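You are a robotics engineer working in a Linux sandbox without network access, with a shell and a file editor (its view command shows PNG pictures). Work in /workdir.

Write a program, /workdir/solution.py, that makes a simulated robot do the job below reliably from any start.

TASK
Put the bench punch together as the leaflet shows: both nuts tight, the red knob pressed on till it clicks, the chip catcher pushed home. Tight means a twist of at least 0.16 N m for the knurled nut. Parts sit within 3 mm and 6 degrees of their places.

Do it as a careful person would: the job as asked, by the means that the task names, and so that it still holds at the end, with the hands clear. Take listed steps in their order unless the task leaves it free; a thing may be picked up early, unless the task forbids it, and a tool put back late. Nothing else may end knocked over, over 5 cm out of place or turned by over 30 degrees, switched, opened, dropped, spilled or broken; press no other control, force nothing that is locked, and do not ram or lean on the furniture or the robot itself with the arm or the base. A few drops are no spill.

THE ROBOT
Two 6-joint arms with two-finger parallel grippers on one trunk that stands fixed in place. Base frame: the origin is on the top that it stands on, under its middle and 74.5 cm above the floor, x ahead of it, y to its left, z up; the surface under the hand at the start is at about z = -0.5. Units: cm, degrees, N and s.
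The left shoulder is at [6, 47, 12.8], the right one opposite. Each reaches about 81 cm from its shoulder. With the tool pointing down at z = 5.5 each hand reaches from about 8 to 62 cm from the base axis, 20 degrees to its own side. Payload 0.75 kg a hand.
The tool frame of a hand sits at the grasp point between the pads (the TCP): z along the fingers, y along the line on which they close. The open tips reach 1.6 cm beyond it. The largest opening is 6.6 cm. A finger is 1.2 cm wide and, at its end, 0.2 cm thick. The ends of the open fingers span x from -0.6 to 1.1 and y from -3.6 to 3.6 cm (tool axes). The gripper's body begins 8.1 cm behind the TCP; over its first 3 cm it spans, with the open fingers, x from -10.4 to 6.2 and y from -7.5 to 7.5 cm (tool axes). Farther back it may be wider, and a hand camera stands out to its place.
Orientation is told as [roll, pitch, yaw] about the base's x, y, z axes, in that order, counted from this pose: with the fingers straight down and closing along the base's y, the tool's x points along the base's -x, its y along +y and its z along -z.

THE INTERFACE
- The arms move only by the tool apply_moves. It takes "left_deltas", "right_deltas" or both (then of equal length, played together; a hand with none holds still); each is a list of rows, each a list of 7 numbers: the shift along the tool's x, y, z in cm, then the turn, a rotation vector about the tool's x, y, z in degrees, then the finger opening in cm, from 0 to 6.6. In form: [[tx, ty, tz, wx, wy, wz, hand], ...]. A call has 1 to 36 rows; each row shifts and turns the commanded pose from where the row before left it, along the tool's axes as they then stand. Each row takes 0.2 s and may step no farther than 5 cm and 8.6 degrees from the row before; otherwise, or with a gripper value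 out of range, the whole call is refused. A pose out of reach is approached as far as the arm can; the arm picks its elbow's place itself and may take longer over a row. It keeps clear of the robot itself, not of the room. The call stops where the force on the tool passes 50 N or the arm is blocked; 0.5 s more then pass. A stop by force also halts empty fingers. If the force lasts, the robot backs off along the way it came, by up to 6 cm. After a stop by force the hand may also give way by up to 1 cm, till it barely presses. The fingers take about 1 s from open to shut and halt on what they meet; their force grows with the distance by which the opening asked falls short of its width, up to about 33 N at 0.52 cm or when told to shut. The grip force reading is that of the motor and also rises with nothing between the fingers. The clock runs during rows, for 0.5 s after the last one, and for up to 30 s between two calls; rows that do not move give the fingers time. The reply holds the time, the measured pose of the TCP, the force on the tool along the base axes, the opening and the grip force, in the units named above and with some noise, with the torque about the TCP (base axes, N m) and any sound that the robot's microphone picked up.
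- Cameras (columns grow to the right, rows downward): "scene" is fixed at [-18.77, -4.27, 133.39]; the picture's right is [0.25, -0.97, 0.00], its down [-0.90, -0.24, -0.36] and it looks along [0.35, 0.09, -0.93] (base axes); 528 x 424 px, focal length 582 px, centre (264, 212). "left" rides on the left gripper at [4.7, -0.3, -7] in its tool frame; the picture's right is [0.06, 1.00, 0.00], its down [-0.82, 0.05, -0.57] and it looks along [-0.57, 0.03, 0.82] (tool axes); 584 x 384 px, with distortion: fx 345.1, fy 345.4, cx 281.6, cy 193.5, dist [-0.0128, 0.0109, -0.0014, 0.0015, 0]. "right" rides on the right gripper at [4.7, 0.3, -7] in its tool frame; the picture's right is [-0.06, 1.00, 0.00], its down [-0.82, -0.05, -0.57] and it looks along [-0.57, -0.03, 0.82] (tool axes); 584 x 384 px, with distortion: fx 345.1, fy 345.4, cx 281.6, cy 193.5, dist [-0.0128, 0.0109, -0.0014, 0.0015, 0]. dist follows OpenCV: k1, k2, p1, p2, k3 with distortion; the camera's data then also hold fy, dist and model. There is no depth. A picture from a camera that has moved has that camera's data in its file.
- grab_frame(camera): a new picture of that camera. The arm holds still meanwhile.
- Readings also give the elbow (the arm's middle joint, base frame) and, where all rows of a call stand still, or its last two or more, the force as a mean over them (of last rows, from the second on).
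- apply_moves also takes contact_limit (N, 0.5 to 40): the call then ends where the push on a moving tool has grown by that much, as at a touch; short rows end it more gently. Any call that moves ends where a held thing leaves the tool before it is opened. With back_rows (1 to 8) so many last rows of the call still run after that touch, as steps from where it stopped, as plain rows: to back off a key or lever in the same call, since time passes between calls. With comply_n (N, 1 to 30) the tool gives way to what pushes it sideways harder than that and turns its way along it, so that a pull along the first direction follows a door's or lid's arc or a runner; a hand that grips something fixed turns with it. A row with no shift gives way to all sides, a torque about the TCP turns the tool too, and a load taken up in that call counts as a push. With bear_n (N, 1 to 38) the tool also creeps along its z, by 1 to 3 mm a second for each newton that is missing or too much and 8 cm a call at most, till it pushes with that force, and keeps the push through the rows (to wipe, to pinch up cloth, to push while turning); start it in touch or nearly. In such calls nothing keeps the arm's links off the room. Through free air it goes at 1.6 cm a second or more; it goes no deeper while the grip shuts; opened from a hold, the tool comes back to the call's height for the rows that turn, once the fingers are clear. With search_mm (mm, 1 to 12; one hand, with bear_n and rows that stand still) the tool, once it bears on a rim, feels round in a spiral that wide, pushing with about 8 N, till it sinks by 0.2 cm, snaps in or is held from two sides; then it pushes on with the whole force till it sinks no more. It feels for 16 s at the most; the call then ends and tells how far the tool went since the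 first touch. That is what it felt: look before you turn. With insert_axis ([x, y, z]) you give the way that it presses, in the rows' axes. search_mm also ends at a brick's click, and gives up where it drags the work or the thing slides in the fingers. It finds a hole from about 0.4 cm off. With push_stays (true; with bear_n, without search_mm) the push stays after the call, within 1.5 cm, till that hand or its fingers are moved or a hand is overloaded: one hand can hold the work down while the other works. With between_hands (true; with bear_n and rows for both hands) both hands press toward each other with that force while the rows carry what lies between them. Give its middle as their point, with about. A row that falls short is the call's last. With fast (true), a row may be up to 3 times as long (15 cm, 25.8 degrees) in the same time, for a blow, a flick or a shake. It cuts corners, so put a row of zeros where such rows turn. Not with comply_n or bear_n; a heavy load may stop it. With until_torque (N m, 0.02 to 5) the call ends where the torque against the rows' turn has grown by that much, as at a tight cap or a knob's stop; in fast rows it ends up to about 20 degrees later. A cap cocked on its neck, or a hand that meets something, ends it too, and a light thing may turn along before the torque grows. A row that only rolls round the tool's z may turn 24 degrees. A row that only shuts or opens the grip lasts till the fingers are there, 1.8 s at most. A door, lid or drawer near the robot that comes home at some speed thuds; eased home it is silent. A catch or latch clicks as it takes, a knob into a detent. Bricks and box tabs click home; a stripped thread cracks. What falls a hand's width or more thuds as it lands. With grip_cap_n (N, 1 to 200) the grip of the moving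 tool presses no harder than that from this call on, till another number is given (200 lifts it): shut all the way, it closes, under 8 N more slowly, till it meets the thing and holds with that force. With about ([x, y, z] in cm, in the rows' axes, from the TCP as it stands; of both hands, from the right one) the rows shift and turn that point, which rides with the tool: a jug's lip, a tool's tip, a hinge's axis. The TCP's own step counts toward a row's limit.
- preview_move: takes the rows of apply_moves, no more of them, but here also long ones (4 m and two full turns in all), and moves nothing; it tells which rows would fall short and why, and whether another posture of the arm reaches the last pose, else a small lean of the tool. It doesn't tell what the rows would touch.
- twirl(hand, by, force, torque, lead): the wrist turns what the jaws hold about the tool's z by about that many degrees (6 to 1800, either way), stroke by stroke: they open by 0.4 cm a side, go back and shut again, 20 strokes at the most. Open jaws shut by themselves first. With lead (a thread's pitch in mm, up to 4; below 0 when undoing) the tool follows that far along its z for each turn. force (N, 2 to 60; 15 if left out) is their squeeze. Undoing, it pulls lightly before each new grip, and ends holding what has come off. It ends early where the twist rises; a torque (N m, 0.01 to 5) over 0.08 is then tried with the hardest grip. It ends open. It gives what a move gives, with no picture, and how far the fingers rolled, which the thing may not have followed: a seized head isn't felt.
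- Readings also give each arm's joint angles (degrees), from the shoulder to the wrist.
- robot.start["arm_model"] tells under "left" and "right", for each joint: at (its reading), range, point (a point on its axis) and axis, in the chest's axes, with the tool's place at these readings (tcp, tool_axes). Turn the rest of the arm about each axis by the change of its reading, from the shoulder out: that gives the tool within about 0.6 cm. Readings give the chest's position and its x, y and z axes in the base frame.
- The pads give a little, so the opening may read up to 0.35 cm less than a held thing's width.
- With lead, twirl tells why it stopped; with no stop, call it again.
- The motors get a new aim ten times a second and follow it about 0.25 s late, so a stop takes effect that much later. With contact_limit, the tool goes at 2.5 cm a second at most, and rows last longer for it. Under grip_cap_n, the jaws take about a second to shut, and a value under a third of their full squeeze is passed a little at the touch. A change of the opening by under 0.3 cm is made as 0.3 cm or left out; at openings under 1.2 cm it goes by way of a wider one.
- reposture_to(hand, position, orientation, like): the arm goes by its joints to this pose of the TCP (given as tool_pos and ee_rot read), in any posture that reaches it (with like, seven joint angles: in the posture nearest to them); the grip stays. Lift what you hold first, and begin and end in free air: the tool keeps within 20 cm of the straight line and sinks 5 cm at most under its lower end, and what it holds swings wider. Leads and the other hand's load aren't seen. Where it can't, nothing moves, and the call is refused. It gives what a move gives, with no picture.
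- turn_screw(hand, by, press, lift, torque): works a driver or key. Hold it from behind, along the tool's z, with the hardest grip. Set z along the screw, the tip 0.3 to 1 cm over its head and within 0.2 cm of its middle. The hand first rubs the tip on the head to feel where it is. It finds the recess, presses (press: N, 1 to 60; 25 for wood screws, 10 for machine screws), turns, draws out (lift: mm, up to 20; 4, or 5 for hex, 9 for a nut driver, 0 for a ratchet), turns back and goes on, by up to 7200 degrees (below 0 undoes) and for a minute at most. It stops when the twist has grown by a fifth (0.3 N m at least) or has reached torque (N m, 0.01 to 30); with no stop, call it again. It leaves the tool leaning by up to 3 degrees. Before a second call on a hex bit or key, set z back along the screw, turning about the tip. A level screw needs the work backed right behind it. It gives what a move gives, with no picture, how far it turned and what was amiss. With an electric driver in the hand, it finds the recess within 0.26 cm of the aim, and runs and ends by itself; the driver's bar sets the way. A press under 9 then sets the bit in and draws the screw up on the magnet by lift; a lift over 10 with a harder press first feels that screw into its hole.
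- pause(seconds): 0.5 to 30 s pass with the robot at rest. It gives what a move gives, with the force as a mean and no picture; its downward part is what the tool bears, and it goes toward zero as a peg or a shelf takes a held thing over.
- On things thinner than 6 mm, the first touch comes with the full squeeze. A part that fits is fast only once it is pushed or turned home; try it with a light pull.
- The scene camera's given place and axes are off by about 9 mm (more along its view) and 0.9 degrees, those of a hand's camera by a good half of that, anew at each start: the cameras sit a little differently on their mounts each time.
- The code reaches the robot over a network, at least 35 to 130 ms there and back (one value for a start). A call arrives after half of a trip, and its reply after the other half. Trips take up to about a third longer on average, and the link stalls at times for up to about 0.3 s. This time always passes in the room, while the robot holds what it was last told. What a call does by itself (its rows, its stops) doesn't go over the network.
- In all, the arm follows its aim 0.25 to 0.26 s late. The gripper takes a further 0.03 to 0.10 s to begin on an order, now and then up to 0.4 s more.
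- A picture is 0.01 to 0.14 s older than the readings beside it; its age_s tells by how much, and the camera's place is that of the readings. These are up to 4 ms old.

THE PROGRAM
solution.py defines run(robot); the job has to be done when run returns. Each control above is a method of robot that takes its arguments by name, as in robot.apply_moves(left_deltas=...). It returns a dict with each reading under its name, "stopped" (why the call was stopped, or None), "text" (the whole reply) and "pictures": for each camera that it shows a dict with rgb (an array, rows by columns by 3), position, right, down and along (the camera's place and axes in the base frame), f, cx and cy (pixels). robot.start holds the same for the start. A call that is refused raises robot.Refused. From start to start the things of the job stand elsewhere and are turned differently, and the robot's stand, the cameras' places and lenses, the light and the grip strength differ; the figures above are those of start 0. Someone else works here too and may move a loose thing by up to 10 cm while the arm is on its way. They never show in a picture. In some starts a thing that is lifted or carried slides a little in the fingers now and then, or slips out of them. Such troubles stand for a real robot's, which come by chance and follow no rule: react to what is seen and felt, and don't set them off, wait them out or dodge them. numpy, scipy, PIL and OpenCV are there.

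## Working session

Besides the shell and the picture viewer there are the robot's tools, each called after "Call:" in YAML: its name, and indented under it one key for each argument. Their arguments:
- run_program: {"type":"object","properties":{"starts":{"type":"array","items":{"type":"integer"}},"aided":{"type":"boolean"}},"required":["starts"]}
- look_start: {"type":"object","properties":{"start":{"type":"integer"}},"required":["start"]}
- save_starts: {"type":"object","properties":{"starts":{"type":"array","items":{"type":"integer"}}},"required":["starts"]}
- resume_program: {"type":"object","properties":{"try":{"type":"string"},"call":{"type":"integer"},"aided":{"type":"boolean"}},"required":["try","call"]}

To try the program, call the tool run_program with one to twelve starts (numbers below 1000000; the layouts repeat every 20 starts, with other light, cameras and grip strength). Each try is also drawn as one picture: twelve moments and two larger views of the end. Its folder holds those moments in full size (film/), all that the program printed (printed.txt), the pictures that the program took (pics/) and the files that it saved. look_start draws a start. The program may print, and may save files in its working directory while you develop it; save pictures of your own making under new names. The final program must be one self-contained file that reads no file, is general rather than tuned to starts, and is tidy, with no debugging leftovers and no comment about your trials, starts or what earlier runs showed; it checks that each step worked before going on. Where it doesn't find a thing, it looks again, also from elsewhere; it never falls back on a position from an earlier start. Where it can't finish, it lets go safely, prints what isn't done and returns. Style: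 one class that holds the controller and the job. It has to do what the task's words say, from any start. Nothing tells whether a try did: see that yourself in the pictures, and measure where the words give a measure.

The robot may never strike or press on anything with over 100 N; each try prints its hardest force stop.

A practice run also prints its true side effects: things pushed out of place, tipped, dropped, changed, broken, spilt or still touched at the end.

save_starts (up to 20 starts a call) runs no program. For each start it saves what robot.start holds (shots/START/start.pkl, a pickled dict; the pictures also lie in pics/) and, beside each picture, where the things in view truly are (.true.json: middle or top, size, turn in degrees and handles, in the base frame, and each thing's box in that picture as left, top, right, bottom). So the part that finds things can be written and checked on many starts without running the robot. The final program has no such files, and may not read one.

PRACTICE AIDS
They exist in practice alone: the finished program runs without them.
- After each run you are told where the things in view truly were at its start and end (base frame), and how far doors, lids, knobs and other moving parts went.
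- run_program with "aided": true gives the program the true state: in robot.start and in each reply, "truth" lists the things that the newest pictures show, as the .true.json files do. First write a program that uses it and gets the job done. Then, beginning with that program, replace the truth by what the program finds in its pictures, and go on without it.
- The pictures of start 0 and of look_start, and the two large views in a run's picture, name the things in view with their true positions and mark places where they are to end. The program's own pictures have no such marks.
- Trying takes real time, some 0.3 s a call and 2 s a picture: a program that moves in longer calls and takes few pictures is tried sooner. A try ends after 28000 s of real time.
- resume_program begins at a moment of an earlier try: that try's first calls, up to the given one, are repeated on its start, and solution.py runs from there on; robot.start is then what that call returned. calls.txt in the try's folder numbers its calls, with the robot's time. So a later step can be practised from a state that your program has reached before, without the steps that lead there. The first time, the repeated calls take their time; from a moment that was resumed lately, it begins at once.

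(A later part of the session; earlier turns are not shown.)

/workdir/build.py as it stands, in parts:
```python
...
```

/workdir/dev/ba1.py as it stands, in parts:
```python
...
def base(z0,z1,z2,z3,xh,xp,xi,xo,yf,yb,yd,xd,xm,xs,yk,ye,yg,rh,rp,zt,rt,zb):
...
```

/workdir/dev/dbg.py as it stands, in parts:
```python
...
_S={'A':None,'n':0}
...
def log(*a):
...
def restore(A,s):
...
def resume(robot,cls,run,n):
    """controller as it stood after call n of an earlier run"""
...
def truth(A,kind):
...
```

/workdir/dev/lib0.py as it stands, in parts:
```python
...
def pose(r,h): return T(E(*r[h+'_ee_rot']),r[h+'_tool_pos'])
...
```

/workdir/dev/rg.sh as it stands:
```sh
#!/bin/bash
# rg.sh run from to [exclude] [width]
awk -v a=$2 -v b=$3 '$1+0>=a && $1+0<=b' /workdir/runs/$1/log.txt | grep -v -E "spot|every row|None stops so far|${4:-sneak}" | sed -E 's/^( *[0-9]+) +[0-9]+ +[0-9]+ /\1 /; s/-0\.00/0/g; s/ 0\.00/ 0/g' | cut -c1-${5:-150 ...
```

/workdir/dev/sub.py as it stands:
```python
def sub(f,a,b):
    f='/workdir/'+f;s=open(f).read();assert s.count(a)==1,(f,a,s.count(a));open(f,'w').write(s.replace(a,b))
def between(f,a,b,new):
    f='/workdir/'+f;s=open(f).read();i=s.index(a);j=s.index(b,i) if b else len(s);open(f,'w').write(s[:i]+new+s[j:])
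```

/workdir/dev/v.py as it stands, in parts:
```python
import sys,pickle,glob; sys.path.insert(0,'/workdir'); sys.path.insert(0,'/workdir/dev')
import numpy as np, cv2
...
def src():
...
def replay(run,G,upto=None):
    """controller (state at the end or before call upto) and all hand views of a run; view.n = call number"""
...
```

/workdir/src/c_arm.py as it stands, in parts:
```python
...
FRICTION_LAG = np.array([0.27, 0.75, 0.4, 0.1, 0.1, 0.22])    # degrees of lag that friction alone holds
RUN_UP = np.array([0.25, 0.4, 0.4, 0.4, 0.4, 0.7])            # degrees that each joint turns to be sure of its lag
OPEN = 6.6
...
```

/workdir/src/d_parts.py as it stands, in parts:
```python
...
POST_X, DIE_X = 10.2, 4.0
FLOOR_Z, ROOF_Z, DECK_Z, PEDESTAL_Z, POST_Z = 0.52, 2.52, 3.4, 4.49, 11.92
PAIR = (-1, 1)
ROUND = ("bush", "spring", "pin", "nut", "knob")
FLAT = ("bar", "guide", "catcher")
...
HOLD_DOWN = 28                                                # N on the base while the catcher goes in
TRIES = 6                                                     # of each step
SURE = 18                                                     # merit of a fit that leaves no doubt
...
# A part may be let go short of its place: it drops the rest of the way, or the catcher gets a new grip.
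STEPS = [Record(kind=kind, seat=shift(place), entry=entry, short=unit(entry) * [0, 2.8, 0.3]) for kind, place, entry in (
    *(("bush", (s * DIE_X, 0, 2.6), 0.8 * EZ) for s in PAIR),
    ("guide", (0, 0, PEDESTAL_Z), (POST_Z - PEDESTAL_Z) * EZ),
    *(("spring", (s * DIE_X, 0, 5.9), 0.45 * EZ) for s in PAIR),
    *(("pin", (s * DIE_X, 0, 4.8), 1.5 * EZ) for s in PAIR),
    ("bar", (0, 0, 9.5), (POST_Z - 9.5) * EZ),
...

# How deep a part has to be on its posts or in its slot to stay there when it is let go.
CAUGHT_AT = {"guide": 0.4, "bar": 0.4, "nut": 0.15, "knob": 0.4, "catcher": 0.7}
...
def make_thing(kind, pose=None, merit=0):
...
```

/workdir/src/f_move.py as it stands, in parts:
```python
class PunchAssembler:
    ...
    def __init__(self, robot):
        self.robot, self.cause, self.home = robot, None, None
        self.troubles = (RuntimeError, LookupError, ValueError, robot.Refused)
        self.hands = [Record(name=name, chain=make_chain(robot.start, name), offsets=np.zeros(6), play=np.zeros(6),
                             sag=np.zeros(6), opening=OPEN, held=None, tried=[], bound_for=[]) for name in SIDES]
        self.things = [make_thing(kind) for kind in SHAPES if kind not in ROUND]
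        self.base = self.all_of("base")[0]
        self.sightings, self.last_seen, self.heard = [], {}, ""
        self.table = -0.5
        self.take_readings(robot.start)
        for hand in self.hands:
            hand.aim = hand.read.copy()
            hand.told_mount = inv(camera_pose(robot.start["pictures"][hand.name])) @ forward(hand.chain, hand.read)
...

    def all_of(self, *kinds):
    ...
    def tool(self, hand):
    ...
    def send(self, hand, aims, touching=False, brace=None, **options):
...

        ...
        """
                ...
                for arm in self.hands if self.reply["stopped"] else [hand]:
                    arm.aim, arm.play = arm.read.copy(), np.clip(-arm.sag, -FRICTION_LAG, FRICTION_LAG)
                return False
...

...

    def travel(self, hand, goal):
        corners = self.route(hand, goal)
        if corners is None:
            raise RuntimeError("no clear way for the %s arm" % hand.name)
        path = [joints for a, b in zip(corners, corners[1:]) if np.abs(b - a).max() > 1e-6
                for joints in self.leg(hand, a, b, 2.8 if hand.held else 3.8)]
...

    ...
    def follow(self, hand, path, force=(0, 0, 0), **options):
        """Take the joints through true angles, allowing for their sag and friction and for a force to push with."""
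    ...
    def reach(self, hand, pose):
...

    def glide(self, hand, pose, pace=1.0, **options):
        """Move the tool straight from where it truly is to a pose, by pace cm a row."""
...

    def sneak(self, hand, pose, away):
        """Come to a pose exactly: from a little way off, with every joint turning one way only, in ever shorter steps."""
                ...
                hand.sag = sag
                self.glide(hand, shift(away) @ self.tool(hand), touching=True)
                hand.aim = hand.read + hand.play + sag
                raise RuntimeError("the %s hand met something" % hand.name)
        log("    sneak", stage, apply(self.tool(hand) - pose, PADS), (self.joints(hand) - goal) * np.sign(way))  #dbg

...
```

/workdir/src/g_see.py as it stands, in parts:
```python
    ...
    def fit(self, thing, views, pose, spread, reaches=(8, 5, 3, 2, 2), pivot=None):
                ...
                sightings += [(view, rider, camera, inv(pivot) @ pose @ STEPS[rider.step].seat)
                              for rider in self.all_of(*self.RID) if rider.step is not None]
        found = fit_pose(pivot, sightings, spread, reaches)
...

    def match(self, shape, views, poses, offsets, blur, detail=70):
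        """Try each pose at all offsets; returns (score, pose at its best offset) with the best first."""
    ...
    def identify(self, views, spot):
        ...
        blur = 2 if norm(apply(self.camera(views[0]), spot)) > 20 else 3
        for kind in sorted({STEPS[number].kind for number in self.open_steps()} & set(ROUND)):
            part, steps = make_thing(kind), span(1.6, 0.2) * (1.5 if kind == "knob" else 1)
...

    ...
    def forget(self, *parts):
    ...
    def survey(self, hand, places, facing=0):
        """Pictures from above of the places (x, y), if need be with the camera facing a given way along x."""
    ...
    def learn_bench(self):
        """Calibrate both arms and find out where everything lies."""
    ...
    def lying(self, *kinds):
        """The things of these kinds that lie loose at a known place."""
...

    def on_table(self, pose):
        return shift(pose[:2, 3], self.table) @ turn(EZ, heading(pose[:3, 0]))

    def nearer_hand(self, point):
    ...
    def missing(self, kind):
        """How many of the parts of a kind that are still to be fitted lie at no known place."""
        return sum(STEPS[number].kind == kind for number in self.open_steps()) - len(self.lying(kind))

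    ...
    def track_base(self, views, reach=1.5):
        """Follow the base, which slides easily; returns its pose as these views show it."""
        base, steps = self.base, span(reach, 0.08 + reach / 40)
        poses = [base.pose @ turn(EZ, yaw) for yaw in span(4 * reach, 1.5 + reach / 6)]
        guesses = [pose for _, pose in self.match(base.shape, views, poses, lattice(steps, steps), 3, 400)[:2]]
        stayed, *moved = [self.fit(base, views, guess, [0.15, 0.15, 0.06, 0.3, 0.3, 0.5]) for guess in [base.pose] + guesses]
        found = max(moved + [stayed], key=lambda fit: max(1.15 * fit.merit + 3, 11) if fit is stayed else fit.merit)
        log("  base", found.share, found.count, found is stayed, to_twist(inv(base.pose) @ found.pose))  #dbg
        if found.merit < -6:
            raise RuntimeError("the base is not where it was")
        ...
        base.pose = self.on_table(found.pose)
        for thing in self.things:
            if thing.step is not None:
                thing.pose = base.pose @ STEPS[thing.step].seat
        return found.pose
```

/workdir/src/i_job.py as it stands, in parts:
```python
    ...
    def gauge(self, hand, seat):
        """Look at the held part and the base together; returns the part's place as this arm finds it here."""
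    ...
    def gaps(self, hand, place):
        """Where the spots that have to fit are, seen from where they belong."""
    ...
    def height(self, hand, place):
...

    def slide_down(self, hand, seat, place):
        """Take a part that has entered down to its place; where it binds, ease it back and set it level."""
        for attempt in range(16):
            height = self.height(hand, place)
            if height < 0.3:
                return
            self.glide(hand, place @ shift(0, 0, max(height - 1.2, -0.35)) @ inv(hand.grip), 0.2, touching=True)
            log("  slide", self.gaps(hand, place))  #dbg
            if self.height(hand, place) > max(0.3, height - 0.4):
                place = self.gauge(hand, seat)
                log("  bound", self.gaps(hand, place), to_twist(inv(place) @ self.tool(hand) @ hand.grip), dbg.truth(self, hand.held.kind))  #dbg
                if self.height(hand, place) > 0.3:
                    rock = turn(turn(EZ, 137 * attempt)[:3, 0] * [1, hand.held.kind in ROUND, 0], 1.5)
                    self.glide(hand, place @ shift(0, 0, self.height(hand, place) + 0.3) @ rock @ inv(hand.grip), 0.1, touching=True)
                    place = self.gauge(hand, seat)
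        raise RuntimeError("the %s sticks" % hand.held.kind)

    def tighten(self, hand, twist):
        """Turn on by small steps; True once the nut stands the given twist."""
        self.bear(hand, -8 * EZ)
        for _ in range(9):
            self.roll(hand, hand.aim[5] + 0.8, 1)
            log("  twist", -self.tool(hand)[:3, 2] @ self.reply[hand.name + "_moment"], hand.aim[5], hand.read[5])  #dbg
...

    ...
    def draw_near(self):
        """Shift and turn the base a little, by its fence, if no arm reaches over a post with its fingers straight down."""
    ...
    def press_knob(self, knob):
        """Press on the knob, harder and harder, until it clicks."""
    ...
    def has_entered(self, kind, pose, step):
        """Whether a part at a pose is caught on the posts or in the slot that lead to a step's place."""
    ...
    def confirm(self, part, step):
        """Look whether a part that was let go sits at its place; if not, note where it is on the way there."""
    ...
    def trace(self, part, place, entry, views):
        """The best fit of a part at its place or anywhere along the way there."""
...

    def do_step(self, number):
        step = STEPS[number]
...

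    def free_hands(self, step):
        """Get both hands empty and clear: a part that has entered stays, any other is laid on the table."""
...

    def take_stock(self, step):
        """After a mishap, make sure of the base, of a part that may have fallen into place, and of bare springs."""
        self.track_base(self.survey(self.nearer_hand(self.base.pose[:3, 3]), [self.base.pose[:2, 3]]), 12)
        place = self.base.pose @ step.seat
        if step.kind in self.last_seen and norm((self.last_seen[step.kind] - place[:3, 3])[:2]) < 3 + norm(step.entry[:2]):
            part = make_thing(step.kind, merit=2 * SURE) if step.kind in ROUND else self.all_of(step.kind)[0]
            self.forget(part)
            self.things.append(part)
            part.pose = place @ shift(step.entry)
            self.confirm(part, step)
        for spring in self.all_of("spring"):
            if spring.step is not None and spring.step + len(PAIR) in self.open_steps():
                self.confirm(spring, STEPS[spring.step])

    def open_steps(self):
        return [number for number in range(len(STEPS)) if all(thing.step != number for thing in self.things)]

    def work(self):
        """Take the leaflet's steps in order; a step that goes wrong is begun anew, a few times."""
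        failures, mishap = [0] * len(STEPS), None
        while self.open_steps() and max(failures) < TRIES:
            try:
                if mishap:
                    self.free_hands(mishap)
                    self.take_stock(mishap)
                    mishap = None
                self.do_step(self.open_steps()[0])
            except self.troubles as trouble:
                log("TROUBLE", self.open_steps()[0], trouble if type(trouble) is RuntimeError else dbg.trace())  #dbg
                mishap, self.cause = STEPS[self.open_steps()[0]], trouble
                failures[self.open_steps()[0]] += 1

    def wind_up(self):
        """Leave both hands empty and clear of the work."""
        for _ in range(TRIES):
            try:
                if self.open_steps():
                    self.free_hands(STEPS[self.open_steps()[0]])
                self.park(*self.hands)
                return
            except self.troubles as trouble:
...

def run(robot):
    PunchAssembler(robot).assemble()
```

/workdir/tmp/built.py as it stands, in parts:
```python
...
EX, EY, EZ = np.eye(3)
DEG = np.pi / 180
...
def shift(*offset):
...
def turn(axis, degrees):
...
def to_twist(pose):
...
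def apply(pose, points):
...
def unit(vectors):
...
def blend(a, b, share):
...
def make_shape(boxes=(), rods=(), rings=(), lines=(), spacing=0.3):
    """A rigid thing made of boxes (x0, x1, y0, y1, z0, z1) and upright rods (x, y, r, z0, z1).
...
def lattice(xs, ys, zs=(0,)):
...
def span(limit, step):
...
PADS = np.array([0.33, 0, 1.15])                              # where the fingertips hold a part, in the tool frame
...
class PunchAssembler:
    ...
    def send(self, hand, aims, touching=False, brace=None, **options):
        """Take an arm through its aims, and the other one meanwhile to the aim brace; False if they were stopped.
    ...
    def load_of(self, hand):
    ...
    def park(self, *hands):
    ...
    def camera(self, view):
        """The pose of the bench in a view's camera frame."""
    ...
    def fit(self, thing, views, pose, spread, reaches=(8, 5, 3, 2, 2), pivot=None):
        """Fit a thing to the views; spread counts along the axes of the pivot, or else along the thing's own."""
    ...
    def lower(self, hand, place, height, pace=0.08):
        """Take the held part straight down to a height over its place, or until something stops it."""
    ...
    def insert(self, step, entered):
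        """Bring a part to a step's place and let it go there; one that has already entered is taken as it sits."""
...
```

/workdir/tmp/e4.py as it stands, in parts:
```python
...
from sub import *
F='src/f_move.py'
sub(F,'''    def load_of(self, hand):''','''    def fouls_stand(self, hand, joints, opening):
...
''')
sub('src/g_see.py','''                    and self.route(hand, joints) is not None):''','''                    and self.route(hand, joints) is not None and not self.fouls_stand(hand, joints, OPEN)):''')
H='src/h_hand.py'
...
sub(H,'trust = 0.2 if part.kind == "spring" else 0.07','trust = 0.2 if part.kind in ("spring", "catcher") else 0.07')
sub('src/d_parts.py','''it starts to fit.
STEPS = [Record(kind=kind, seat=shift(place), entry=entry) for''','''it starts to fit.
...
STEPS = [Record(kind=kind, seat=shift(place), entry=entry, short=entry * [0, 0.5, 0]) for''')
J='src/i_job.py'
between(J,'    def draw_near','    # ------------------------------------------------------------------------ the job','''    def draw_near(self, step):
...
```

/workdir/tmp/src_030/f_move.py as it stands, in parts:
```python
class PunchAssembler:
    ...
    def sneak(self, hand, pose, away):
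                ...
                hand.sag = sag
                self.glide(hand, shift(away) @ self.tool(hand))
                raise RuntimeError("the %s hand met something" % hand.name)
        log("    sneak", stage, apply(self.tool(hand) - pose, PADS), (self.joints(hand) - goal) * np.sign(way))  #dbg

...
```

```bash
cd /workdir && cp -r src tmp/src_031 && cat > tmp/e.py <<'E'
import sys;sys.path.insert(0,'/workdir/dev')
from sub import *
sub('src/c_arm.py','''RUN_UP = ''','''SAG = np.array([0, -0.45, 0.05, 0, 0, 0])                     # degrees of lag that weight usually adds
RUN_UP = ''')
sub('src/f_move.py','sag=np.zeros(6), opening','sag=SAG, opening')
sub('src/f_move.py','offsets=np.zeros(6), play=np.zeros(6),','offsets=np.zeros(6), play=-SAG,')
sub('src/f_move.py','''arm.aim, arm.play = arm.read.copy(), np.clip(-arm.sag, -FRICTION_LAG, FRICTION_LAG)''','''arm.aim, arm.sag, arm.play = arm.read.copy(), SAG, -SAG''')
sub('src/f_move.py','''    def travel(self, hand, goal):
        corners''','''    def travel(self, hand, goal):
        """Take a clear way to the goal. A sag far from the usual means that the robot has shifted its own aim."""
        drift = hand.sag - np.clip(hand.sag, SAG - 0.7, SAG + 0.7)
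        hand.aim, hand.sag = hand.aim - drift, hand.sag - drift
        corners''')
sub('src/f_move.py','''                hand.aim = hand.read + hand.play + sag
''','')
sub('src/f_move.py','''                self.glide(hand, shift(away) @ self.tool(hand), touching=True)
''','''                self.glide(hand, shift(away) @ self.tool(hand))
''')
between('src/f_move.py','    def glide(','    def sneak(','''    def glide(self, hand, pose, pace=1.0, sway=0, **options):
        """Move the tool straight from where it truly is to a pose, by pace cm a row, swaying to all sides by sway cm."""
        here = self.tool(hand)
        count = int(norm(to_twist(inv(here) @ pose) * np.repeat([1, 0.1], 3)) / pace) + 1
        poses = [shift(sway * np.sin(90 * DEG * left) * turn(EZ, 19 * left)[:3, 0]) @ blend(pose, here, left / count)
                 for left in reversed(range(count))]
        return self.follow(hand, [self.reach(hand, stage) for stage in poses], **options)

''')
sub('src/g_see.py','for rider in self.all_of(*self.RID) if rider.step is not None]','for rider in self.fitted()]')
sub('src/g_see.py','''    def on_table(self, pose):''','''    def fitted(self):
        return [thing for thing in self.things if thing.step is not None]

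    def on_table(self, pose):''')
between('src/g_see.py','        base, steps = self.base, span(reach, 0.08','        stayed, *moved','''        base, steps = self.base, span(reach, 0.08 + reach / 40)
        parts = [(base.shape, 0 * EZ)] + [(part.shape, STEPS[part.step].seat[:3, 3]) for part in self.fitted()]
        punch = make_shape(boxes=np.vstack([shape.boxes + place[:, None] for shape, place in parts]),
                           rods=np.vstack([shape.rods + [x, y, 0, z, z] for shape, (x, y, z) in parts]))
        poses = [base.pose @ turn(EZ, yaw) for yaw in span(4 * reach, 1.5 + reach / 24)]
        guesses = [pose for _, pose in self.match(punch, views, poses, lattice(steps, steps), 3, 400)[:2 + int(reach / 3)]]
''')
sub('src/g_see.py','''        for thing in self.things:
            if thing.step is not None:
                thing.pose = base.pose @ STEPS[thing.step].seat
''','''        for part in self.fitted():
            part.pose = base.pose @ STEPS[part.step].seat
''')
between('src/d_parts.py','STEPS = [Record(','# How deep a part','''STEPS = [Record(number=number, kind=kind, seat=shift(place), entry=entry, short=unit(entry) * [0, 2.8, 0.3])
         for number, (kind, place, entry) in enumerate((
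             *(("bush", (s * DIE_X, 0, 2.6), 0.8 * EZ) for s in PAIR),
             ("guide", (0, 0, 4.56), (POST_Z - 4.56) * EZ),
             *(("spring", (s * DIE_X, 0, 5.97), 0.43 * EZ) for s in PAIR),
             *(("pin", (s * DIE_X, 0, 4.8), 1.5 * EZ) for s in PAIR),
             ("bar", (0, 0, 9.5), (POST_Z - 9.5) * EZ),
             *(("nut", (s * POST_X, 0, 10.7), (POST_Z - 10.7) * EZ) for s in PAIR),
             ("knob", (0, 0, 10.65), 0.9 * EZ),
             ("catcher", (0, -2.3, FLOOR_Z + 0.1), -7.1 * EY)))]

''')
E
python3 tmp/e.py; sed -n '/^def at/,$p' dev/v.py; grep -E "TROUBLE|  base " runs/031_start43/log.txt | tail -14 | cut -c1-150; grep -h "confirm" runs/03[01]*/log.txt | awk '{print $5,$6,$7,$8,$9,$10,$11}' | sort | awk '{k=$1; n[k]++; z[k]=z[k]" "$7} END{for(k in n) print k, z[k]}'
```

```text
def at(run,n,G):
    """controller as it stood before call n"""
    import dbg
    C=dbg.calls('/workdir/runs/'+run);first=C[0].get('first') or C[0]['reply']
    A=G['PunchAssembler'](Still(first));c=[c for c in C if c['n']==n][0];dbg.restore(A,pickle.loads(c['state']));dbg._S['echo']=True
    return A,c,C
def replay(run,G,upto=None):
    """controller (state at the end or before call upto) and all hand views of a run; view.n = call number"""
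    import dbg,os
    C=dbg.calls('/workdir/runs/'+run);first=C[0].get('first') or C[0]['reply']
    A=G['PunchAssembler'](Still(first));dbg._S['echo']=True
    c=[c for c in C if c.get('state') and (upto is None or c['n']<=upto)][-1];dbg.restore(A,pickle.loads(c['state']))
    files=[f for f in sorted(glob.glob(f'/workdir/runs/{run}/pics/*.png'),key=lambda f:int(os.path.basename(f).split('_')[0])) if not os.path.basename(f).startswith('000_')]
    grabs=[c for c in C if c['name']=='grab_frame'];files=files[len(files)-len(grabs):] if C[0].get('first') else files
    class V(dict):
        def __missing__(s,n):
            c,f=s.idx[n];cam=c['kw']['camera'];p=dict(c['reply']['pictures'][cam]);p['rgb']=cv2.imread(f)[:,:,::-1]
            v=G['make_view'](p);v.n=n;v.file=f;v.picture=p;v.hand=None;v.load=None;v.fixed=np.linalg.inv(G['camera_pose'](p))
            if cam!='scene':
                S=pickle.loads(c['state']);st=S['hands'][cam=='right'];h=A.hands[cam=='right']
                v.hand,v.read,v.width=h,G['inverse'](h.chain,G['camera_pose'](p)@h.told_mount),st['width']
                v.load=None if st['held'] is None else (G['make_thing'](S['things'][st['held']]['kind']),st['grip'])
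                G['mask_fingers'](v,h.finger_mount,st['width'])
            s[n]=v;return v
    views=V();views.idx={c['n']:(c,f) for c,f in zip(grabs,files)}
    return A,views,C
def closeups(run):
    """[(kind, seed point, [call numbers of views])] and the survey's call numbers"""
    import dbg
    C=dbg.calls('/workdir/runs/'+run);g=[c['n'] for c in C if c['name']=='grab_frame' and c['kw']['camera']!='scene']
    sc=[c['n'] for c in C if c['name']=='grab_frame' and c['kw']['camera']=='scene'][-1];out=[]
    for l in open(f'/workdir/runs/{run}/log.txt'):
        w=l.replace('[','').replace(']','').split()
        if len(w)>6 and w[3]=='VIEW' and int(w[5]): out.append((w[4],np.array(w[6:9],float),[n for n in g if n<=int(w[0])][-int(w[5]):]))
    return out,[n for n in g if n<sc],sc
def crop(A,G,v,p,pix=(),size=5.5,out=200):
    q=G['apply'](A.camera(v),p);c=G['project'](v,q);w=int(size*345/q[2]);return cv2.resize(draw(v,pix,(c[0]-w/2,c[1]-w/2,w,w),out/w),(out,out),interpolation=cv2.INTER_NEAREST)
 773  1425  141   base 0.62 161.17 True [0.07 0.03 -0.02 0.34 0.06 -0.08]
 780  1437  141   base 0.85 139.27 True [0.01 0.14 0.00 0.03 0.01 0.07]
 902  1684  144   base 0.22 133.50 True [0.02 -0.02 -0.04 0.08 -0.10 0.30]
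 902  1684  144 TROUBLE 8 the base is not where it was
 904  1688  145   base 0.25 223.29 True [0.09 -0.04 -0.01 0.07 -0.19 -0.46]
 904  1688  145 TROUBLE 8 the base is not where it was
 906  1690  146   base 0.27 253.88 True [0.09 -0.05 -0.01 0.00 -0.20 -1.00]
 906  1690  146 TROUBLE 8 the base is not where it was
 908  1692  147   base 0.27 244.34 True [0.09 -0.07 -0.00 0.22 -0.16 -0.60]
 908  1692  147 TROUBLE 8 the base is not where it was
 910  1694  148   base 0.29 265.98 True [0.09 -0.10 -0.01 0.21 -0.19 -0.39]
 910  1694  148 TROUBLE 8 the base is not where it was
 912  1696  149   base 0.28 254.42 True [0.07 -0.09 -0.02 0.13 -0.09 -0.50]
 912  1696  149 TROUBLE 8 the base is not where it was
guide  0.49 0.44 0.07 0.08 0.06 0.10 0.10 0.06 0.05
nut  0.09 0.04 0.06 0.00 0.07 0.04 0.06 0.02
catcher  -0.06 0.03 -0.05 0.00
bush  0.02 0.02 -0.00 0.01 0.02 0.03 0.03 -0.01 0.01 -0.01 -0.01 0.00 0.02 0.02 -0.01 0.00
pin  -0.03 0.06 0.09 -0.01 -0.01 -0.04 -0.01 -0.02 0.05 -0.03 0.03 0.01 -0.04
knob  0.05 -0.07 0.07 -0.01
spring  0.02 0.07 -0.03 -0.02 -0.19 0.32 0.43 0.11 -0.08 0.39 -0.29 -0.09 0.10 0.10 0.10 0.11 0.11 -0.05 0.04 0.13 0.13 0.12 0.07 0.09 0.10 0.10 0.09 0.03 0.09 0.07 0.04 0.06 0.00 0.01 0.04 0.13
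bar  0.00 0.03 0.14 0.04 0.01 0.02
```

```bash
cd /workdir && cat > tmp/e.py <<'E'
import sys;sys.path.insert(0,'/workdir/dev')
from sub import *
f='src/i_job.py'
between(f,'    def slide_down(','    def tighten(','''    def slide_down(self, hand, seat, place):
        """Take a part that has entered down to its place, swaying it over the posts' shoulders.

        Where it binds, it is eased back, set level and swayed again.
        """
        kind, setbacks = hand.held.kind, 0
        sway = 0.15 * (kind in FLAT)
        while (height := self.height(hand, place)) > SEATED + 0.03 * setbacks:
            if setbacks > 10:
                raise RuntimeError("the %s sticks" % kind)
            self.glide(hand, place @ shift(0, 0, max(height - 1.3, -0.35)) @ inv(hand.grip), 0.2 - sway, sway, touching=True)
            log("  slide", self.gaps(hand, place))  #dbg
            if sway or self.height(hand, place) > max(SEATED, height - 0.4):
                place = self.gauge(hand, seat)
                log("  bound?", self.gaps(hand, place), dbg.truth(self, hand.held.kind))  #dbg
            sway = 0.15 * (self.height(hand, place) > max(SEATED, height - 0.4) or np.ptp(self.gaps(hand, place)[:, 2]) > 0.5)
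            if sway:
                setbacks += 1
                self.glide(hand, place @ shift(0, 0, self.height(hand, place) + 0.3) @ inv(hand.grip), 0.1, touching=True)
                place = self.gauge(hand, seat)

''')
sub('src/d_parts.py','TRIES = 6 ','SEATED = 0.35                                                 # how near its place a part may be let go\nTRIES = 6 ')
between(f,'    def do_step(','    def free_hands(','''    def caught_part(self, step):
        return next((part for part in self.lying(step.kind) if self.has_entered(part.kind, part.pose, step)), None)

    def do_step(self, step):
        part = self.caught_part(step)
        if step.kind in ("bush", "guide") and not part:
            self.draw_near()
        if not part or step.kind != "knob":
            part = self.insert(step, part)
        if step.kind == "knob":
            self.press_knob(part)
        if not self.confirm(part, step):
            raise RuntimeError("the %s does not sit right" % step.kind)
        self.tick_off(step, part)

    def tick_off(self, step, part):
        part.step = step.number
        for hand in self.hands:
            hand.tried = []
        log("DONE", step.number, step.kind)  #dbg

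''')
between(f,'    def take_stock(','def run(robot)','''    def take_stock(self, step):
        """After a mishap, make sure of the base, of a part that may have slid or fallen into place, and of bare springs."""
        self.track_base(self.survey(self.nearer_hand(self.base.pose[:3, 3]), [self.base.pose[:2, 3]]), 12)
        place, part = self.base.pose @ step.seat, self.caught_part(step)
        if not part and norm((self.last_seen.get(step.kind, 0 * EZ) - place[:3, 3])[:2]) < 3 + norm(step.entry[:2]):
            part = make_thing(step.kind, merit=2 * SURE) if step.kind in ROUND else self.all_of(step.kind)[0]
            self.forget(part)
            self.things.append(part)
            part.pose = place @ shift(step.entry)
        if part and self.confirm(part, step) and step.kind not in ("nut", "knob"):
            self.tick_off(step, part)
        for spring in self.fitted():
            if spring.kind == "spring" and spring.step + len(PAIR) in [due.number for due in self.open_steps()]:
                self.confirm(spring, STEPS[spring.step])

    def open_steps(self):
        return [step for step in STEPS if all(thing.step != step.number for thing in self.things)]

    def work(self):
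        """Take the leaflet's steps in order; a step that goes wrong is begun anew, a few times."""
        failures, mishap = [0] * len(STEPS), None
        while self.open_steps() and max(failures) < TRIES:
            step = mishap or self.open_steps()[0]
            try:
                if mishap:
                    self.free_hands(step)
                    self.take_stock(step)
                else:
                    self.do_step(step)
                mishap = None
            except self.troubles as trouble:
                log("TROUBLE", step.number, trouble if type(trouble) is RuntimeError else dbg.trace())  #dbg
                mishap, self.cause = step, trouble
                failures[step.number] += 1

    def wind_up(self):
        """Leave both hands empty and clear of the work."""
        for _ in range(TRIES):
            try:
                if self.open_steps():
                    self.free_hands(self.open_steps()[0])
                self.park(*self.hands)
                return
            except self.troubles as trouble:
                log("WIND UP", dbg.trace())  #dbg
                self.cause = self.cause or trouble

    def assemble(self):
        try:
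            self.learn_bench()
            self.home = self.base.pose
            self.work()
        except self.troubles as trouble:
            log("GAVE UP", dbg.trace())  #dbg
            self.cause = trouble
        self.wind_up()
        if self.open_steps():
            print("Stopped, as %s. Not fitted: %s." % (self.cause, ", ".join(step.kind for step in self.open_steps())))
        else:
            print("The bench punch is together.")


''')
sub('src/g_see.py','{STEPS[number].kind for number in self.open_steps()}','{step.kind for step in self.open_steps()}')
sub('src/g_see.py','sum(STEPS[number].kind == kind for number in self.open_steps())','sum(step.kind == kind for step in self.open_steps())')
E
python3 tmp/e.py; cat > dev/t_trk.py <<'E'
from v import *
import dbg,time
G=src();globals().update(G)
for n in (902,904,908):
    A,V,C=replay('031_start43',G,n);t=time.time()
    try: A.track_base([V[n]],12)
    except RuntimeError as e: print(e)
    print(time.time()-t)
for n in (773,780):
    A,V,C=replay('031_start43',G,n);t=time.time();A.track_base([V[n]]);print(time.time()-t)
E
python3 dev/t_trk.py
```

```text
   0     0    3   base 0.22 72.83 True [-0.08 -0.01 0.01 -0.03 -0.04 0.31]
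the base is not where it was
2.132422685623169
   0     0    5   base 0.67 695.88 False [-0.01 -0.70 0.00 0.55 0.75 3.79]
2.3177542686462402
   0     0    8   base 0.68 717.56 False [-0.02 -0.68 0.03 0.63 0.78 3.79]
2.449819326400757
   0     0    8   base 0.71 189.13 False [0.08 0.19 0.03 0.19 0.11 -0.12]
0.5445163249969482
   0     0    9   base 0.87 149.22 True [0.01 0.12 0.00 -0.07 0.02 0.06]
0.5289287567138672
```

```bash
cd /workdir && dev/rg.sh 031_start42 160 174 XXX 140; dev/rg.sh 031_start45 270 320 "sneak|in hand|base 0" 150; sed -n 1,12p dev/x_nut.py; tail -5 runs/031_start42/calls.txt; sed -n 170,174p runs/031_start42/calls.txt | cut -c1-100
```

```text
 161     sneak 3 [-0.25 0.07 -0.24] [-0.06 0.34 0.03 -0.07 -0.45 -0.11]
 162   gripped guide 3.57 3.58
 164   in hand guide 0.71 142.55 True [-0.04 -0.12 0.03 0.01 -0.13 -0.07]
 166   in hand guide 0.75 150.86 True [-0.01 0 0.04 0.43 -0.36 0.21]
 166   base 0.92 56.00 True [-0.05 -0.03 0.01 -0.02 0.06 -0.06]
 170     sneak 3 [0.04 0.06 -0.21] [0.14 0.01 0.39 0.15 0.34 0.21]
 170   hover 0 [-0.05 0.06 0.19 -0.05 0.04 0.19]
 171   down 6.63 [0.04 0.04 6.73 0.04 0.03 6.86]
 172   in hand guide 0.77 152.19 True [0.07 0.01 -0.09 0.69 0.32 0.11]
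 172   base 1.00 55.00 True [0.01 0.01 0 -0.01 0.02 0.09]
 172   seen [-0.04 0.08 -0.54 -0.04 -0.01 -0.53] TRUE [-0.07 0.12 12.30]t1 y-77 base [0 -0.18 -0.04]
 173   slide [0.13 0.06 6.06 0.13 -0.01 6.19]
 174   slide [0.06 0.02 5.38 0.06 0.01 5.55]
 272   gripped spring 1.60 1.64
 280   hover 0 [0.02 -0.12 0.45]
 281   down -0.35 [-0.09 -0.41 0.56]
 282   seen [-0.12 -0.39 0.12] TRUE [3.98 -0.53 7.50]t1 y15 [-4.12 -0.16 7.20]t0 y-111 base [-0.13 0.01 0.23]
 287   hover 1 [0.05 0.09 0.43]
 288   down -0.35 [-0.09 -0.31 0.54]
 289   seen [-0.07 -0.28 0.10] TRUE [3.98 -0.44 7.60]t0 y16 [-4.12 -0.16 7.20]t0 y-111 base [-0.15 -0.05 0.23]
 294   hover 2 [0.01 0.01 0.27]
 295   down -0.35 [-0.05 -0.30 0.58]
 296   seen [-0.06 -0.28 0.13] TRUE [4.08 -0.44 7.60]t0 y15 [-4.12 -0.16 7.20]t0 y-111 base [-0.14 -0.06 0.23]
 301   hover 3 [-0.08 -0.02 0.11]
 302   down -0.35 [-0.12 -0.33 0.54]
 303   seen [-0.11 -0.33 0.09] TRUE [3.98 -0.44 7.60]t0 y15 [-4.12 -0.16 7.20]t0 y-111 base [-0.14 -0.07 0.23]
 308   hover 4 [-0.05 0.08 0.35]
 309   down -0.35 [-0.11 -0.35 0.55]
 310   seen [-0.11 -0.36 0.11] TRUE [3.98 -0.44 7.60]t0 y15 [-4.12 -0.16 7.20]t0 y-111 base [-0.14 -0.06 0.23]
 315   hover 5 [0.07 0.08 0.14]
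 316   down -0.35 [-0.06 -0.28 0.55]
 317   seen [-0.06 -0.26 0.09] TRUE [3.98 -0.44 7.60]t0 y15 [-4.12 -0.16 7.20]t0 y-111 base [-0.14 -0.08 0.23]
import traceback
def run(robot):
    A=dbg.resume(robot,PunchAssembler,'013_start35',572)
    try:
        h=A.hands[0]
        for k in A.hands: k.tried=[]
        f=A.fetch;A.fetch=lambda s:h;d=A.draw_near;A.draw_near=lambda s:0
        A.screw_down=lambda h,p:A.roll(h,150,8);c=A.confirm;A.confirm=lambda *a:True
        A.do_step(8);A.confirm=c;A.fetch=f
        for n in (10,11,):
            try: A.do_step(n)
            except RuntimeError as e: log('TROUBLE',e)
240 519.4 s grab_frame
241 525.1 s apply_moves
242 531.4 s apply_moves
243 531.5 s grab_frame
244 537.6 s apply_moves
170 383.4 s apply_moves
171 387.1 s apply_moves
172 387.2 s grab_frame
173 389.7 s apply_moves
174 391.7 s apply_moves
```

```bash
cd /workdir && dev/rg.sh 031_start45 272 277 XXX 150; cat > dev/x_sw.py <<'E'
import traceback
def trials(A,h,seat,entry,variants,rounds):
    kind=h.held.kind;rng=np.random.default_rng(1);place=A.gauge(h,seat)
    for r in range(rounds):
        aside=np.r_[rng.normal(0,.06,2),0]
        for v in variants:
            t0=A.reply['time']
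            A.sneak(h,place@shift(aside+(entry+.4)*EZ)@inv(h.grip),(.6 if kind=='pin' else 1.0)*EZ)
            start=A.gaps(h,place)-entry*EZ
            if v==0: A.lower(h,place,entry-.8)
            if v==1:
                drop=A.height(h,place)-entry+.8;A.glide(h,shift(-drop*EZ)@A.tool(h),.035,.15,touching=True)
            if v in(2,3):
                A.lower(h,place,entry-.15)
                z=A.height(h,place)-.05;n=34
                if v==2: off=[turn(EZ,30*i)[:3,0]*.22*min(1,(i+3)/n) for i in range(n)]+[0*EZ]
                else: off=[turn(EZ,11*i)[:3,0]*.25*np.sin(i*45*DEG) for i in range(33)]
                A.follow(h,[A.reach(h,place@shift(aside+o+z*EZ)@inv(h.grip)) for o in off],force=-3.5*EZ,touching=True)
            if v==4:
                A.lower(h,place,entry-.15)
                A.send(h,[h.aim]*3,touching=True,bear_n=4,search_mm=3,insert_axis=(A.tool(h)[:3,:3].T@-EZ).round(3).tolist())
                h.aim=h.read+h.sag+h.play
            g=A.gaps(h,place)-entry*EZ;b=A.base.pose;place=A.gauge(h,seat)
            log('TRIAL',v,'%.0fs'%(A.reply['time']-t0),start,g,A.gaps(h,place)-entry*EZ,dbg.truth(A,kind))
            A.glide(h,shift(0,0,entry+.9-A.height(h,place))@A.tool(h),.3)
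def run(robot):
    A=dbg.resume(robot,PunchAssembler,'031_start45',275)
    try:
        h=[h for h in A.hands if h.held][0];s=STEPS[4];trials(A,h,s.seat,norm(s.entry),(1,2,3,4),6)
    except Exception: log(traceback.format_exc());print('EXC')
E
python3 build.py dev x_sw; sed -n 273,277p runs/031_start45/calls.txt
```

```text
 272   gripped spring 1.60 1.64
 274   in hand spring 0.89 59.63 True [-0.02 0.10 -0.01 0.09 -1.50 -0.02]
 276   in hand spring 0.75 50.22 True [0.00 0.01 -0.01 0.26 0.19 0]
 276   base 0.68 175.18 True [0.11 -0.09 -0.03 0.21 0.35 -0.03]
1930 lines
273 566.5 s apply_moves
274 566.6 s grab_frame
275 571.7 s apply_moves
276 571.8 s grab_frame
277 573.5 s apply_moves
```

Call:
resume_program:
  try: "031_start45"
  call: 275
  aided: true

```text
start 45: the program ran to its end; ended at 668 s after 38 calls; force stops 0; side effects: pp spring0 is still touched; picture: runs/032_start45/film.png
truly, at the start (base frame, cm): bench punch base middle [23.1, -2.7, 5.7], turned -176.0 degrees; chip catcher middle [20.6, 33.3, 1.5], turned 6.0 degrees; guide block middle [40.3, 21.2, 2.5], turned -99.0 degrees; press bar middle [32.8, 22.4, 2.6], turned -99.0 degrees; die bush middle [13.2, -20.1, 0.7], turned -104.0 degrees; punch spring middle [25.9, -35.6, 1.8], turned -62.0 degrees; cutter pin middle [23.3, -22.4, 2.9], turned 121.0 degrees; die bush middle [29.8, -22.4, 1.4], turned 117.0 degrees; punch spring middle [17.8, -26.4, 1.8], turned -116.0 degrees; cutter pin middle [36.5, -32.7, 2.9], turned -95.0 degrees; knurled nut middle [18.9, -31.1, 1.3], turned -35.0 degrees; knurled nut middle [35.6, -19.1, 1.0], turned 174.0 degrees; palm knob middle [18.8, 14.9, 1.9], turned -29.0 degrees; punch bar board middle [30.7, 22.7,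 0.7], turned -99.0 degrees; punch parts board middle [27.3, -28.4, 1.6], turned -95.0 degrees; punch leaflet middle [54.7, -7.2, 13.0], turned -94.0 degrees
truly, at the end (base frame, cm): bench punch base middle [23.0, -3.3, 5.7], turned -174.0 degrees; chip catcher middle [20.6, 33.3, 1.5], turned 6.0 degrees; guide block middle [22.9, -3.3, 5.3], turned 6.0 degrees; press bar middle [32.8, 22.4, 2.6], turned -99.0 degrees; punch spring middle [18.8, -3.2, 7.4], turned 16.0 degrees; cutter pin middle [23.3, -22.4, 2.9], turned 121.0 degrees; punch spring middle [26.9, -2.9, 7.0], turned -109.0 degrees; cutter pin middle [36.5, -32.7, 2.9], turned -95.0 degrees; knurled nut middle [18.9, -31.1, 1.3], turned -35.0 degrees; palm knob middle [18.8, 14.9, 1.9], turned -29.0 degrees; punch parts board middle [27.3, -28.4, 1.6], turned -95.0 degrees; punch bar board middle [30.7, 22.7, 0.7], turned -99.0 degrees; punch leaflet middle [54.7, -7.2, 13.0], turned -94.0 degrees
EXC
```

```bash
cd /workdir && dev/rg.sh 032_start45 0 2000 "sneak|in hand|base 0" 330
```

```text
 282 TRIAL 1 15s [0.09 0.03 0.33] [0.14 -0.15 0.03] [0.13 -0.12 0.03] TRUE [4.10 -0.14 7.60]t1 y16 [-4.12 -0.16 7.20]t0 y-111 base [-0.25 -0.09 0.23]
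 288   down 0.28 [0.14 0.03 0.45]
 290 TRIAL 2 17s [0.03 0.14 0.35] [0.02 0.03 -0.07] [0.09 0.06 -0.04] TRUE [4.00 -0.04 7.50]t0 y16 [-4.12 -0.15 7.20]t0 y-111 base [-0.30 -0.11 0.23]
 296   down 0.28 [0.17 -0.04 0.47]
 298 TRIAL 3 16s [0.11 0 0.36] [-0.03 0.03 -0.08] [-0.09 -0.05 -0.10] TRUE [3.80 -0.12 7.40]t1 y15 [-4.11 -0.06 7.20]t0 y-111 base [-0.25 0.05 0.23]
 304   down 0.28 [0.06 -0.17 0.53]
 305   >> apply_moves None the right tool went since the first touch: [-0.14, -0.68, -0.4]
 306 TRIAL 4 26s [0.07 -0.14 0.37] [0.21 0.43 -0.38] [0.05 0.11 -0.35] TRUE [4.13 0.18 7.20]t1 y15 [-3.91 0 7.20]t0 y-111 base [-0.09 0.07 0.23]
 313 Traceback (most recent call last):
  File "solution.py", line 1929, in run
    h=[h for h in A.hands if h.held][0];s=STEPS[4];trials(A,h,s.seat,norm(s.entry),(1,2,3,4),6)
                                                   ~~~~~~^^^^^^^^^^^^^^^^^^^^^^^^^^^^^^^^^^^^^^
  File "solution.py", line 1923, in trials
    g=A.gaps(h,place)-entry*EZ;b=A.base.pose;place=A.gauge(h,seat)
                                                   ~~~~~~~^^^^^^^^
  File "solution.py", line 1515, in gauge
    return self.track_base([view]) @ seat
           ~~~~~~~~~~~~~~~^^^^^^^^
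  File "solution.py", line 1283, in track_base
    raise RuntimeError("the base is not where it was")
RuntimeError: the base is not where it was
```

```bash
cd /workdir && dev/rg.sh 032_start45 305 313 XX 200 | head -8; cat dev/ov.py; python3 dev/ov.py 032_start45 306 313
```

```text
 305   >> apply_moves None the right tool went since the first touch: [-0.14, -0.68, -0.4]
 306   in hand spring 0.76 50.02 True [0.00 0 -0.01 0.23 -0.09 0]
 306   base 0.72 217.27 False [0.18 0.22 -0.03 -0.17 -0.31 1.05]
 306 TRIAL 4 26s [0.07 -0.14 0.37] [0.21 0.43 -0.38] [0.05 0.11 -0.35] TRUE [4.13 0.18 7.20]t1 y15 [-3.91 0 7.20]t0 y-111 base [-0.09 0.07 0.23]
 311     sneak 3 [-0.07 0.07 -0.12] [0.09 0.03 0.18 0.03 0.39 0.34]
 313   in hand spring 0.71 45.63 True [0.00 0 -0.01 0.25 0.11 0]
 313   base 0.32 105.71 True [0.01 0.16 0.09 -0.07 -0.16 -0.21]
 313 Traceback (most recent call last):
"""ov.py run n n n ... : hand pictures at or just before these calls, with the model as it stood right after"""
from v import *
import dbg
G=src();globals().update(G);ims=[];lab=[];run=None;zoom=1.2;cols=2
for a in sys.argv[1:]:
    if a[0]=='z': zoom=float(a[1:]);cols=max(1,int(1500/584/zoom));continue
    if '_' in a: run=a;A,V,C=replay(run,G);continue
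    n=max(k for k in V.idx if k<=int(a));v=V[n]
    c=([c for c in C if c['n']==n+1] or C[-1:])[0];dbg.restore(A,pickle.loads(c['state']))
    cam=A.camera(v);P=[(t,cam@t.pose) for t in A.things if t.pose is not None]
    if v.hand.held: P.append((v.hand.held,v.hand.mount@v.hand.grip))
    v.blockers=[(t,inv(p)) for t,p in P]
    ims.append(draw(v,[visible_edges(v,t,p)[1] for t,p in P[::-1]],zoom=zoom));lab.append(run[-2:]+':%d'%n)
show(ims,cols,1,labels=lab,gamma=0.6)
```

View /workdir/tmp/a.png

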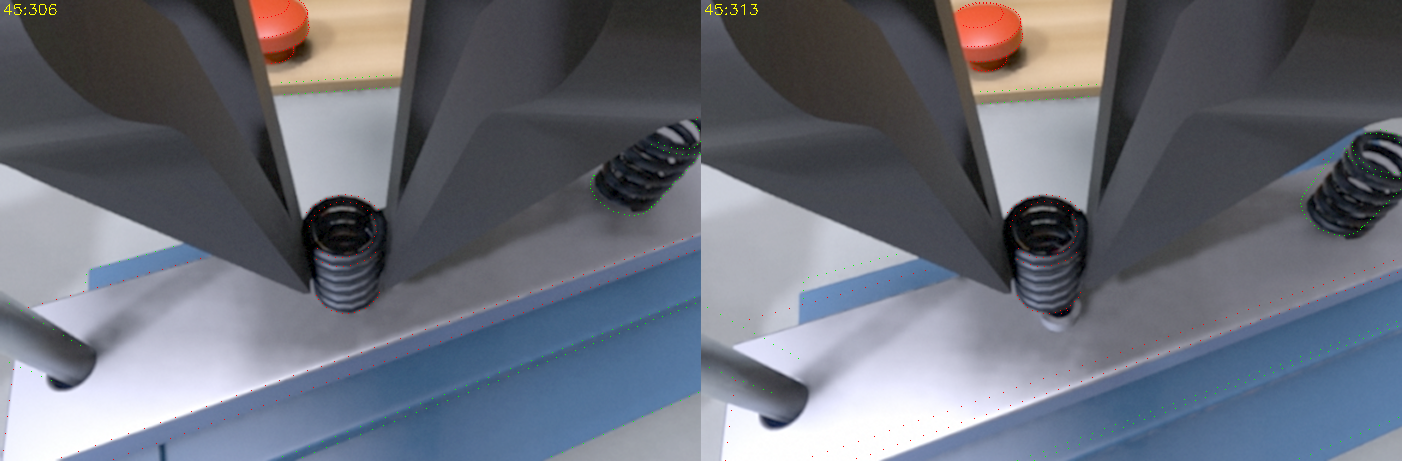

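```bash
cd /workdir && cat > dev/t_trk2.py <<'E'
from v import *
import dbg,time,re
G=src();globals().update(G)
rng=np.random.default_rng(0);res={}
def track(self,views,reach,blur,detail,k,reaches,spread,ystep):
    base, steps = self.base, span(reach, 0.08 + reach / 40)
    parts = [(base.shape, 0 * EZ)] + [(part.shape, STEPS[part.step].seat[:3, 3]) for part in self.fitted()]
    punch = make_shape(boxes=np.vstack([shape.boxes + place[:, None] for shape, place in parts]),
                       rods=np.vstack([shape.rods + [x, y, 0, z, z] for shape, (x, y, z) in parts]))
    poses = [base.pose @ turn(EZ, yaw) for yaw in span(4 * reach, ystep)]
    guesses = [pose for _, pose in self.match(punch, views, poses, lattice(steps, steps), blur, detail)[:k]]
    stayed, *moved = [self.fit(base, views, base.pose, [0.15, 0.15, 0.06, 0.3, 0.3, 0.5])]+[self.fit(base, views, guess, spread,reaches) for guess in guesses]
    return max(moved + [stayed], key=lambda fit: max(1.15 * fit.merit + 3, 11) if fit is stayed else fit.merit)
S=[0.15, 0.15, 0.06, 0.3, 0.3, 0.5];S2=[0.3, 0.3, 0.06, 0.3, 0.3, 1.5]
VAR={'now':(3,400,2,(8,5,3,2,2),S,1.56),'b5':(5,400,2,(8,5,3,2,2),S,1.56),'b5k4':(5,400,4,(12,8,5,3,2,2),S2,1.56),'b3d900':(3,900,3,(8,5,3,2,2),S2,1),'b5d900':(5,900,3,(12,8,5,3,2,2),S2,1)}
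for r in sys.argv[1:]:
    A,V,C=replay(r,G);S_={c['n']:c for c in C};dbg._S['echo']=False
    L=[l.split() for l in open(f'/workdir/runs/{r}/log.txt')];ns={}
    for a,b in zip(L,L[1:]):
        if a[3:5]==['in','hand'] and b[3]=='base' and a[0]==b[0]: ns.setdefault(a[5],[]).append(int(a[0]))
    for kind,N in ns.items():
        for n in rng.choice(N,3):
            if n+1 not in S_: continue
            dbg.restore(A,pickle.loads(S_[n+1]['state']));true=A.base.pose;d=rng.uniform(-1,1,3)*[.7,.7,2.5]
            A.base.pose=true@shift(d[0],d[1],0)@turn(EZ,d[2])
            for p in A.fitted(): p.pose=A.base.pose@STEPS[p.step].seat
            v=V[n];v.load=A.load_of(v.hand);spot=apply(inv(true)@inv(A.camera(v))@v.hand.mount,PADS)
            for name,par in VAR.items():
                t=time.time();f=track(A,[v],1.5,*par);res.setdefault((name,kind),[]).append((norm(apply(f.pose-true,spot)[:2]),f.merit,time.time()-t))
for name in VAR:
    print(name,*['%s %d/%d(%d)'%(k,sum(e<.15 for e,m,t in x),len(x),sum(e>=.15 and m>-6 for e,m,t in x)) for (nm,k),x in res.items() if nm==name],'t %.2f'%np.mean([t for (nm,k),x in res.items() if nm==name for e,m,t in x]))
E
python3 dev/t_trk2.py 031_start44 031_start45 030_start0 031_start43
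```

```text
now bush 9/12(1) guide 1/12(11) spring 10/12(2) pin 7/12(5) bar 0/12(12) nut 7/12(3) knob 5/9(4) catcher 1/9(8) t 0.45
b5 bush 9/12(1) guide 0/12(12) spring 10/12(2) pin 9/12(3) bar 0/12(12) nut 7/12(3) knob 5/9(4) catcher 1/9(8) t 0.42
b5k4 bush 10/12(1) guide 2/12(10) spring 9/12(3) pin 7/12(5) bar 0/12(12) nut 7/12(3) knob 6/9(3) catcher 1/9(8) t 0.56
b3d900 bush 11/12(1) guide 1/12(11) spring 9/12(3) pin 7/12(5) bar 0/12(12) nut 7/12(3) knob 5/9(4) catcher 1/9(8) t 0.58
b5d900 bush 11/12(1) guide 2/12(10) spring 8/12(4) pin 7/12(5) bar 0/12(12) nut 7/12(3) knob 4/9(4) catcher 1/9(8) t 0.62
```

```bash
cd /workdir && python3 - <<'E'
import sys;sys.path.insert(0,'/workdir/dev')
from sub import *
sub('dev/x_sw.py',"b=A.base.pose;place=A.gauge(h,seat)","b=A.base.pose;place=regauge(A,h,seat)")
sub('dev/x_sw.py',"def trials(",'''def regauge(A,h,seat):
    try: return A.gauge(h,seat)
    except RuntimeError:
        b=[t for t in A.robot.last if dbg.KIND[t['name']]=='base'][0];log('LOST')
        A.base.pose=shift(np.add(b['centre'][:2],[.14,.06]),A.table)@turn(EZ,b['yaw'])
        for p in A.fitted(): p.pose=A.base.pose@STEPS[p.step].seat
        return A.gauge(h,seat)
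def trials(''')
sub('dev/x_sw.py',"@A.tool(h),.3)\n","@A.tool(h),.3);place=regauge(A,h,seat)\n")
sub('dev/x_sw.py',"start,g,A.gaps(h,place)-entry*EZ,dbg.truth(A,kind))","start,g,A.gaps(h,place)-entry*EZ,dbg.truth(A,kind)[:26],'moved',to_twist(inv(b)@A.base.pose)[[0,1,5]])")
sub('dev/x_sw.py',"(1,2,3,4),6","(0,4,2),9")
E
python3 build.py dev x_sw
```

```text
1937 lines
```

Call:
resume_program:
  try: "031_start45"
  call: 275
  aided: true

```text
start 45: the program ran to its end; ended at 1126 s after 237 calls; force stops 0; side effects: pp spring0 is still touched; picture: runs/033_start45/film.png
truly, at the start (base frame, cm): bench punch base middle [23.1, -2.7, 5.7], turned -176.0 degrees; chip catcher middle [20.6, 33.3, 1.5], turned 6.0 degrees; guide block middle [40.3, 21.2, 2.5], turned -99.0 degrees; press bar middle [32.8, 22.4, 2.6], turned -99.0 degrees; die bush middle [13.2, -20.1, 0.7], turned -104.0 degrees; punch spring middle [25.9, -35.6, 1.8], turned -62.0 degrees; cutter pin middle [23.3, -22.4, 2.9], turned 121.0 degrees; die bush middle [29.8, -22.4, 1.4], turned 117.0 degrees; punch spring middle [17.8, -26.4, 1.8], turned -116.0 degrees; cutter pin middle [36.5, -32.7, 2.9], turned -95.0 degrees; knurled nut middle [18.9, -31.1, 1.3], turned -35.0 degrees; knurled nut middle [35.6, -19.1, 1.0], turned 174.0 degrees; palm knob middle [18.8, 14.9, 1.9], turned -29.0 degrees; punch bar board middle [30.7, 22.7, 0.7], turned -99.0 degrees; punch parts board middle [27.3, -28.4, 1.6], turned -95.0 degrees; punch leaflet middle [54.7, -7.2, 13.0], turned -94.0 degrees
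truly, at the end (base frame, cm): bench punch base middle [22.0, -3.2, 5.7], turned -173.0 degrees; chip catcher middle [20.6, 33.3, 1.5], turned 6.0 degrees; guide block middle [22.0, -3.3, 5.3], turned 7.0 degrees; press bar middle [32.8, 22.4, 2.6], turned -99.0 degrees; punch spring middle [18.2, -4.0, 8.5], turned 7.0 degrees; cutter pin middle [23.3, -22.4, 2.9], turned 121.0 degrees; punch spring middle [26.0, -2.9, 7.0], turned -107.0 degrees; cutter pin middle [36.5, -32.7, 2.9], turned -95.0 degrees; knurled nut middle [18.9, -31.1, 1.3], turned -35.0 degrees; palm knob middle [18.8, 14.9, 1.9], turned -29.0 degrees; punch parts board middle [27.3, -28.4, 1.6], turned -95.0 degrees; punch bar board middle [30.7, 22.7, 0.7], turned -99.0 degrees; punch leaflet middle [54.7, -7.2, 13.0], turned -94.0 degrees
```

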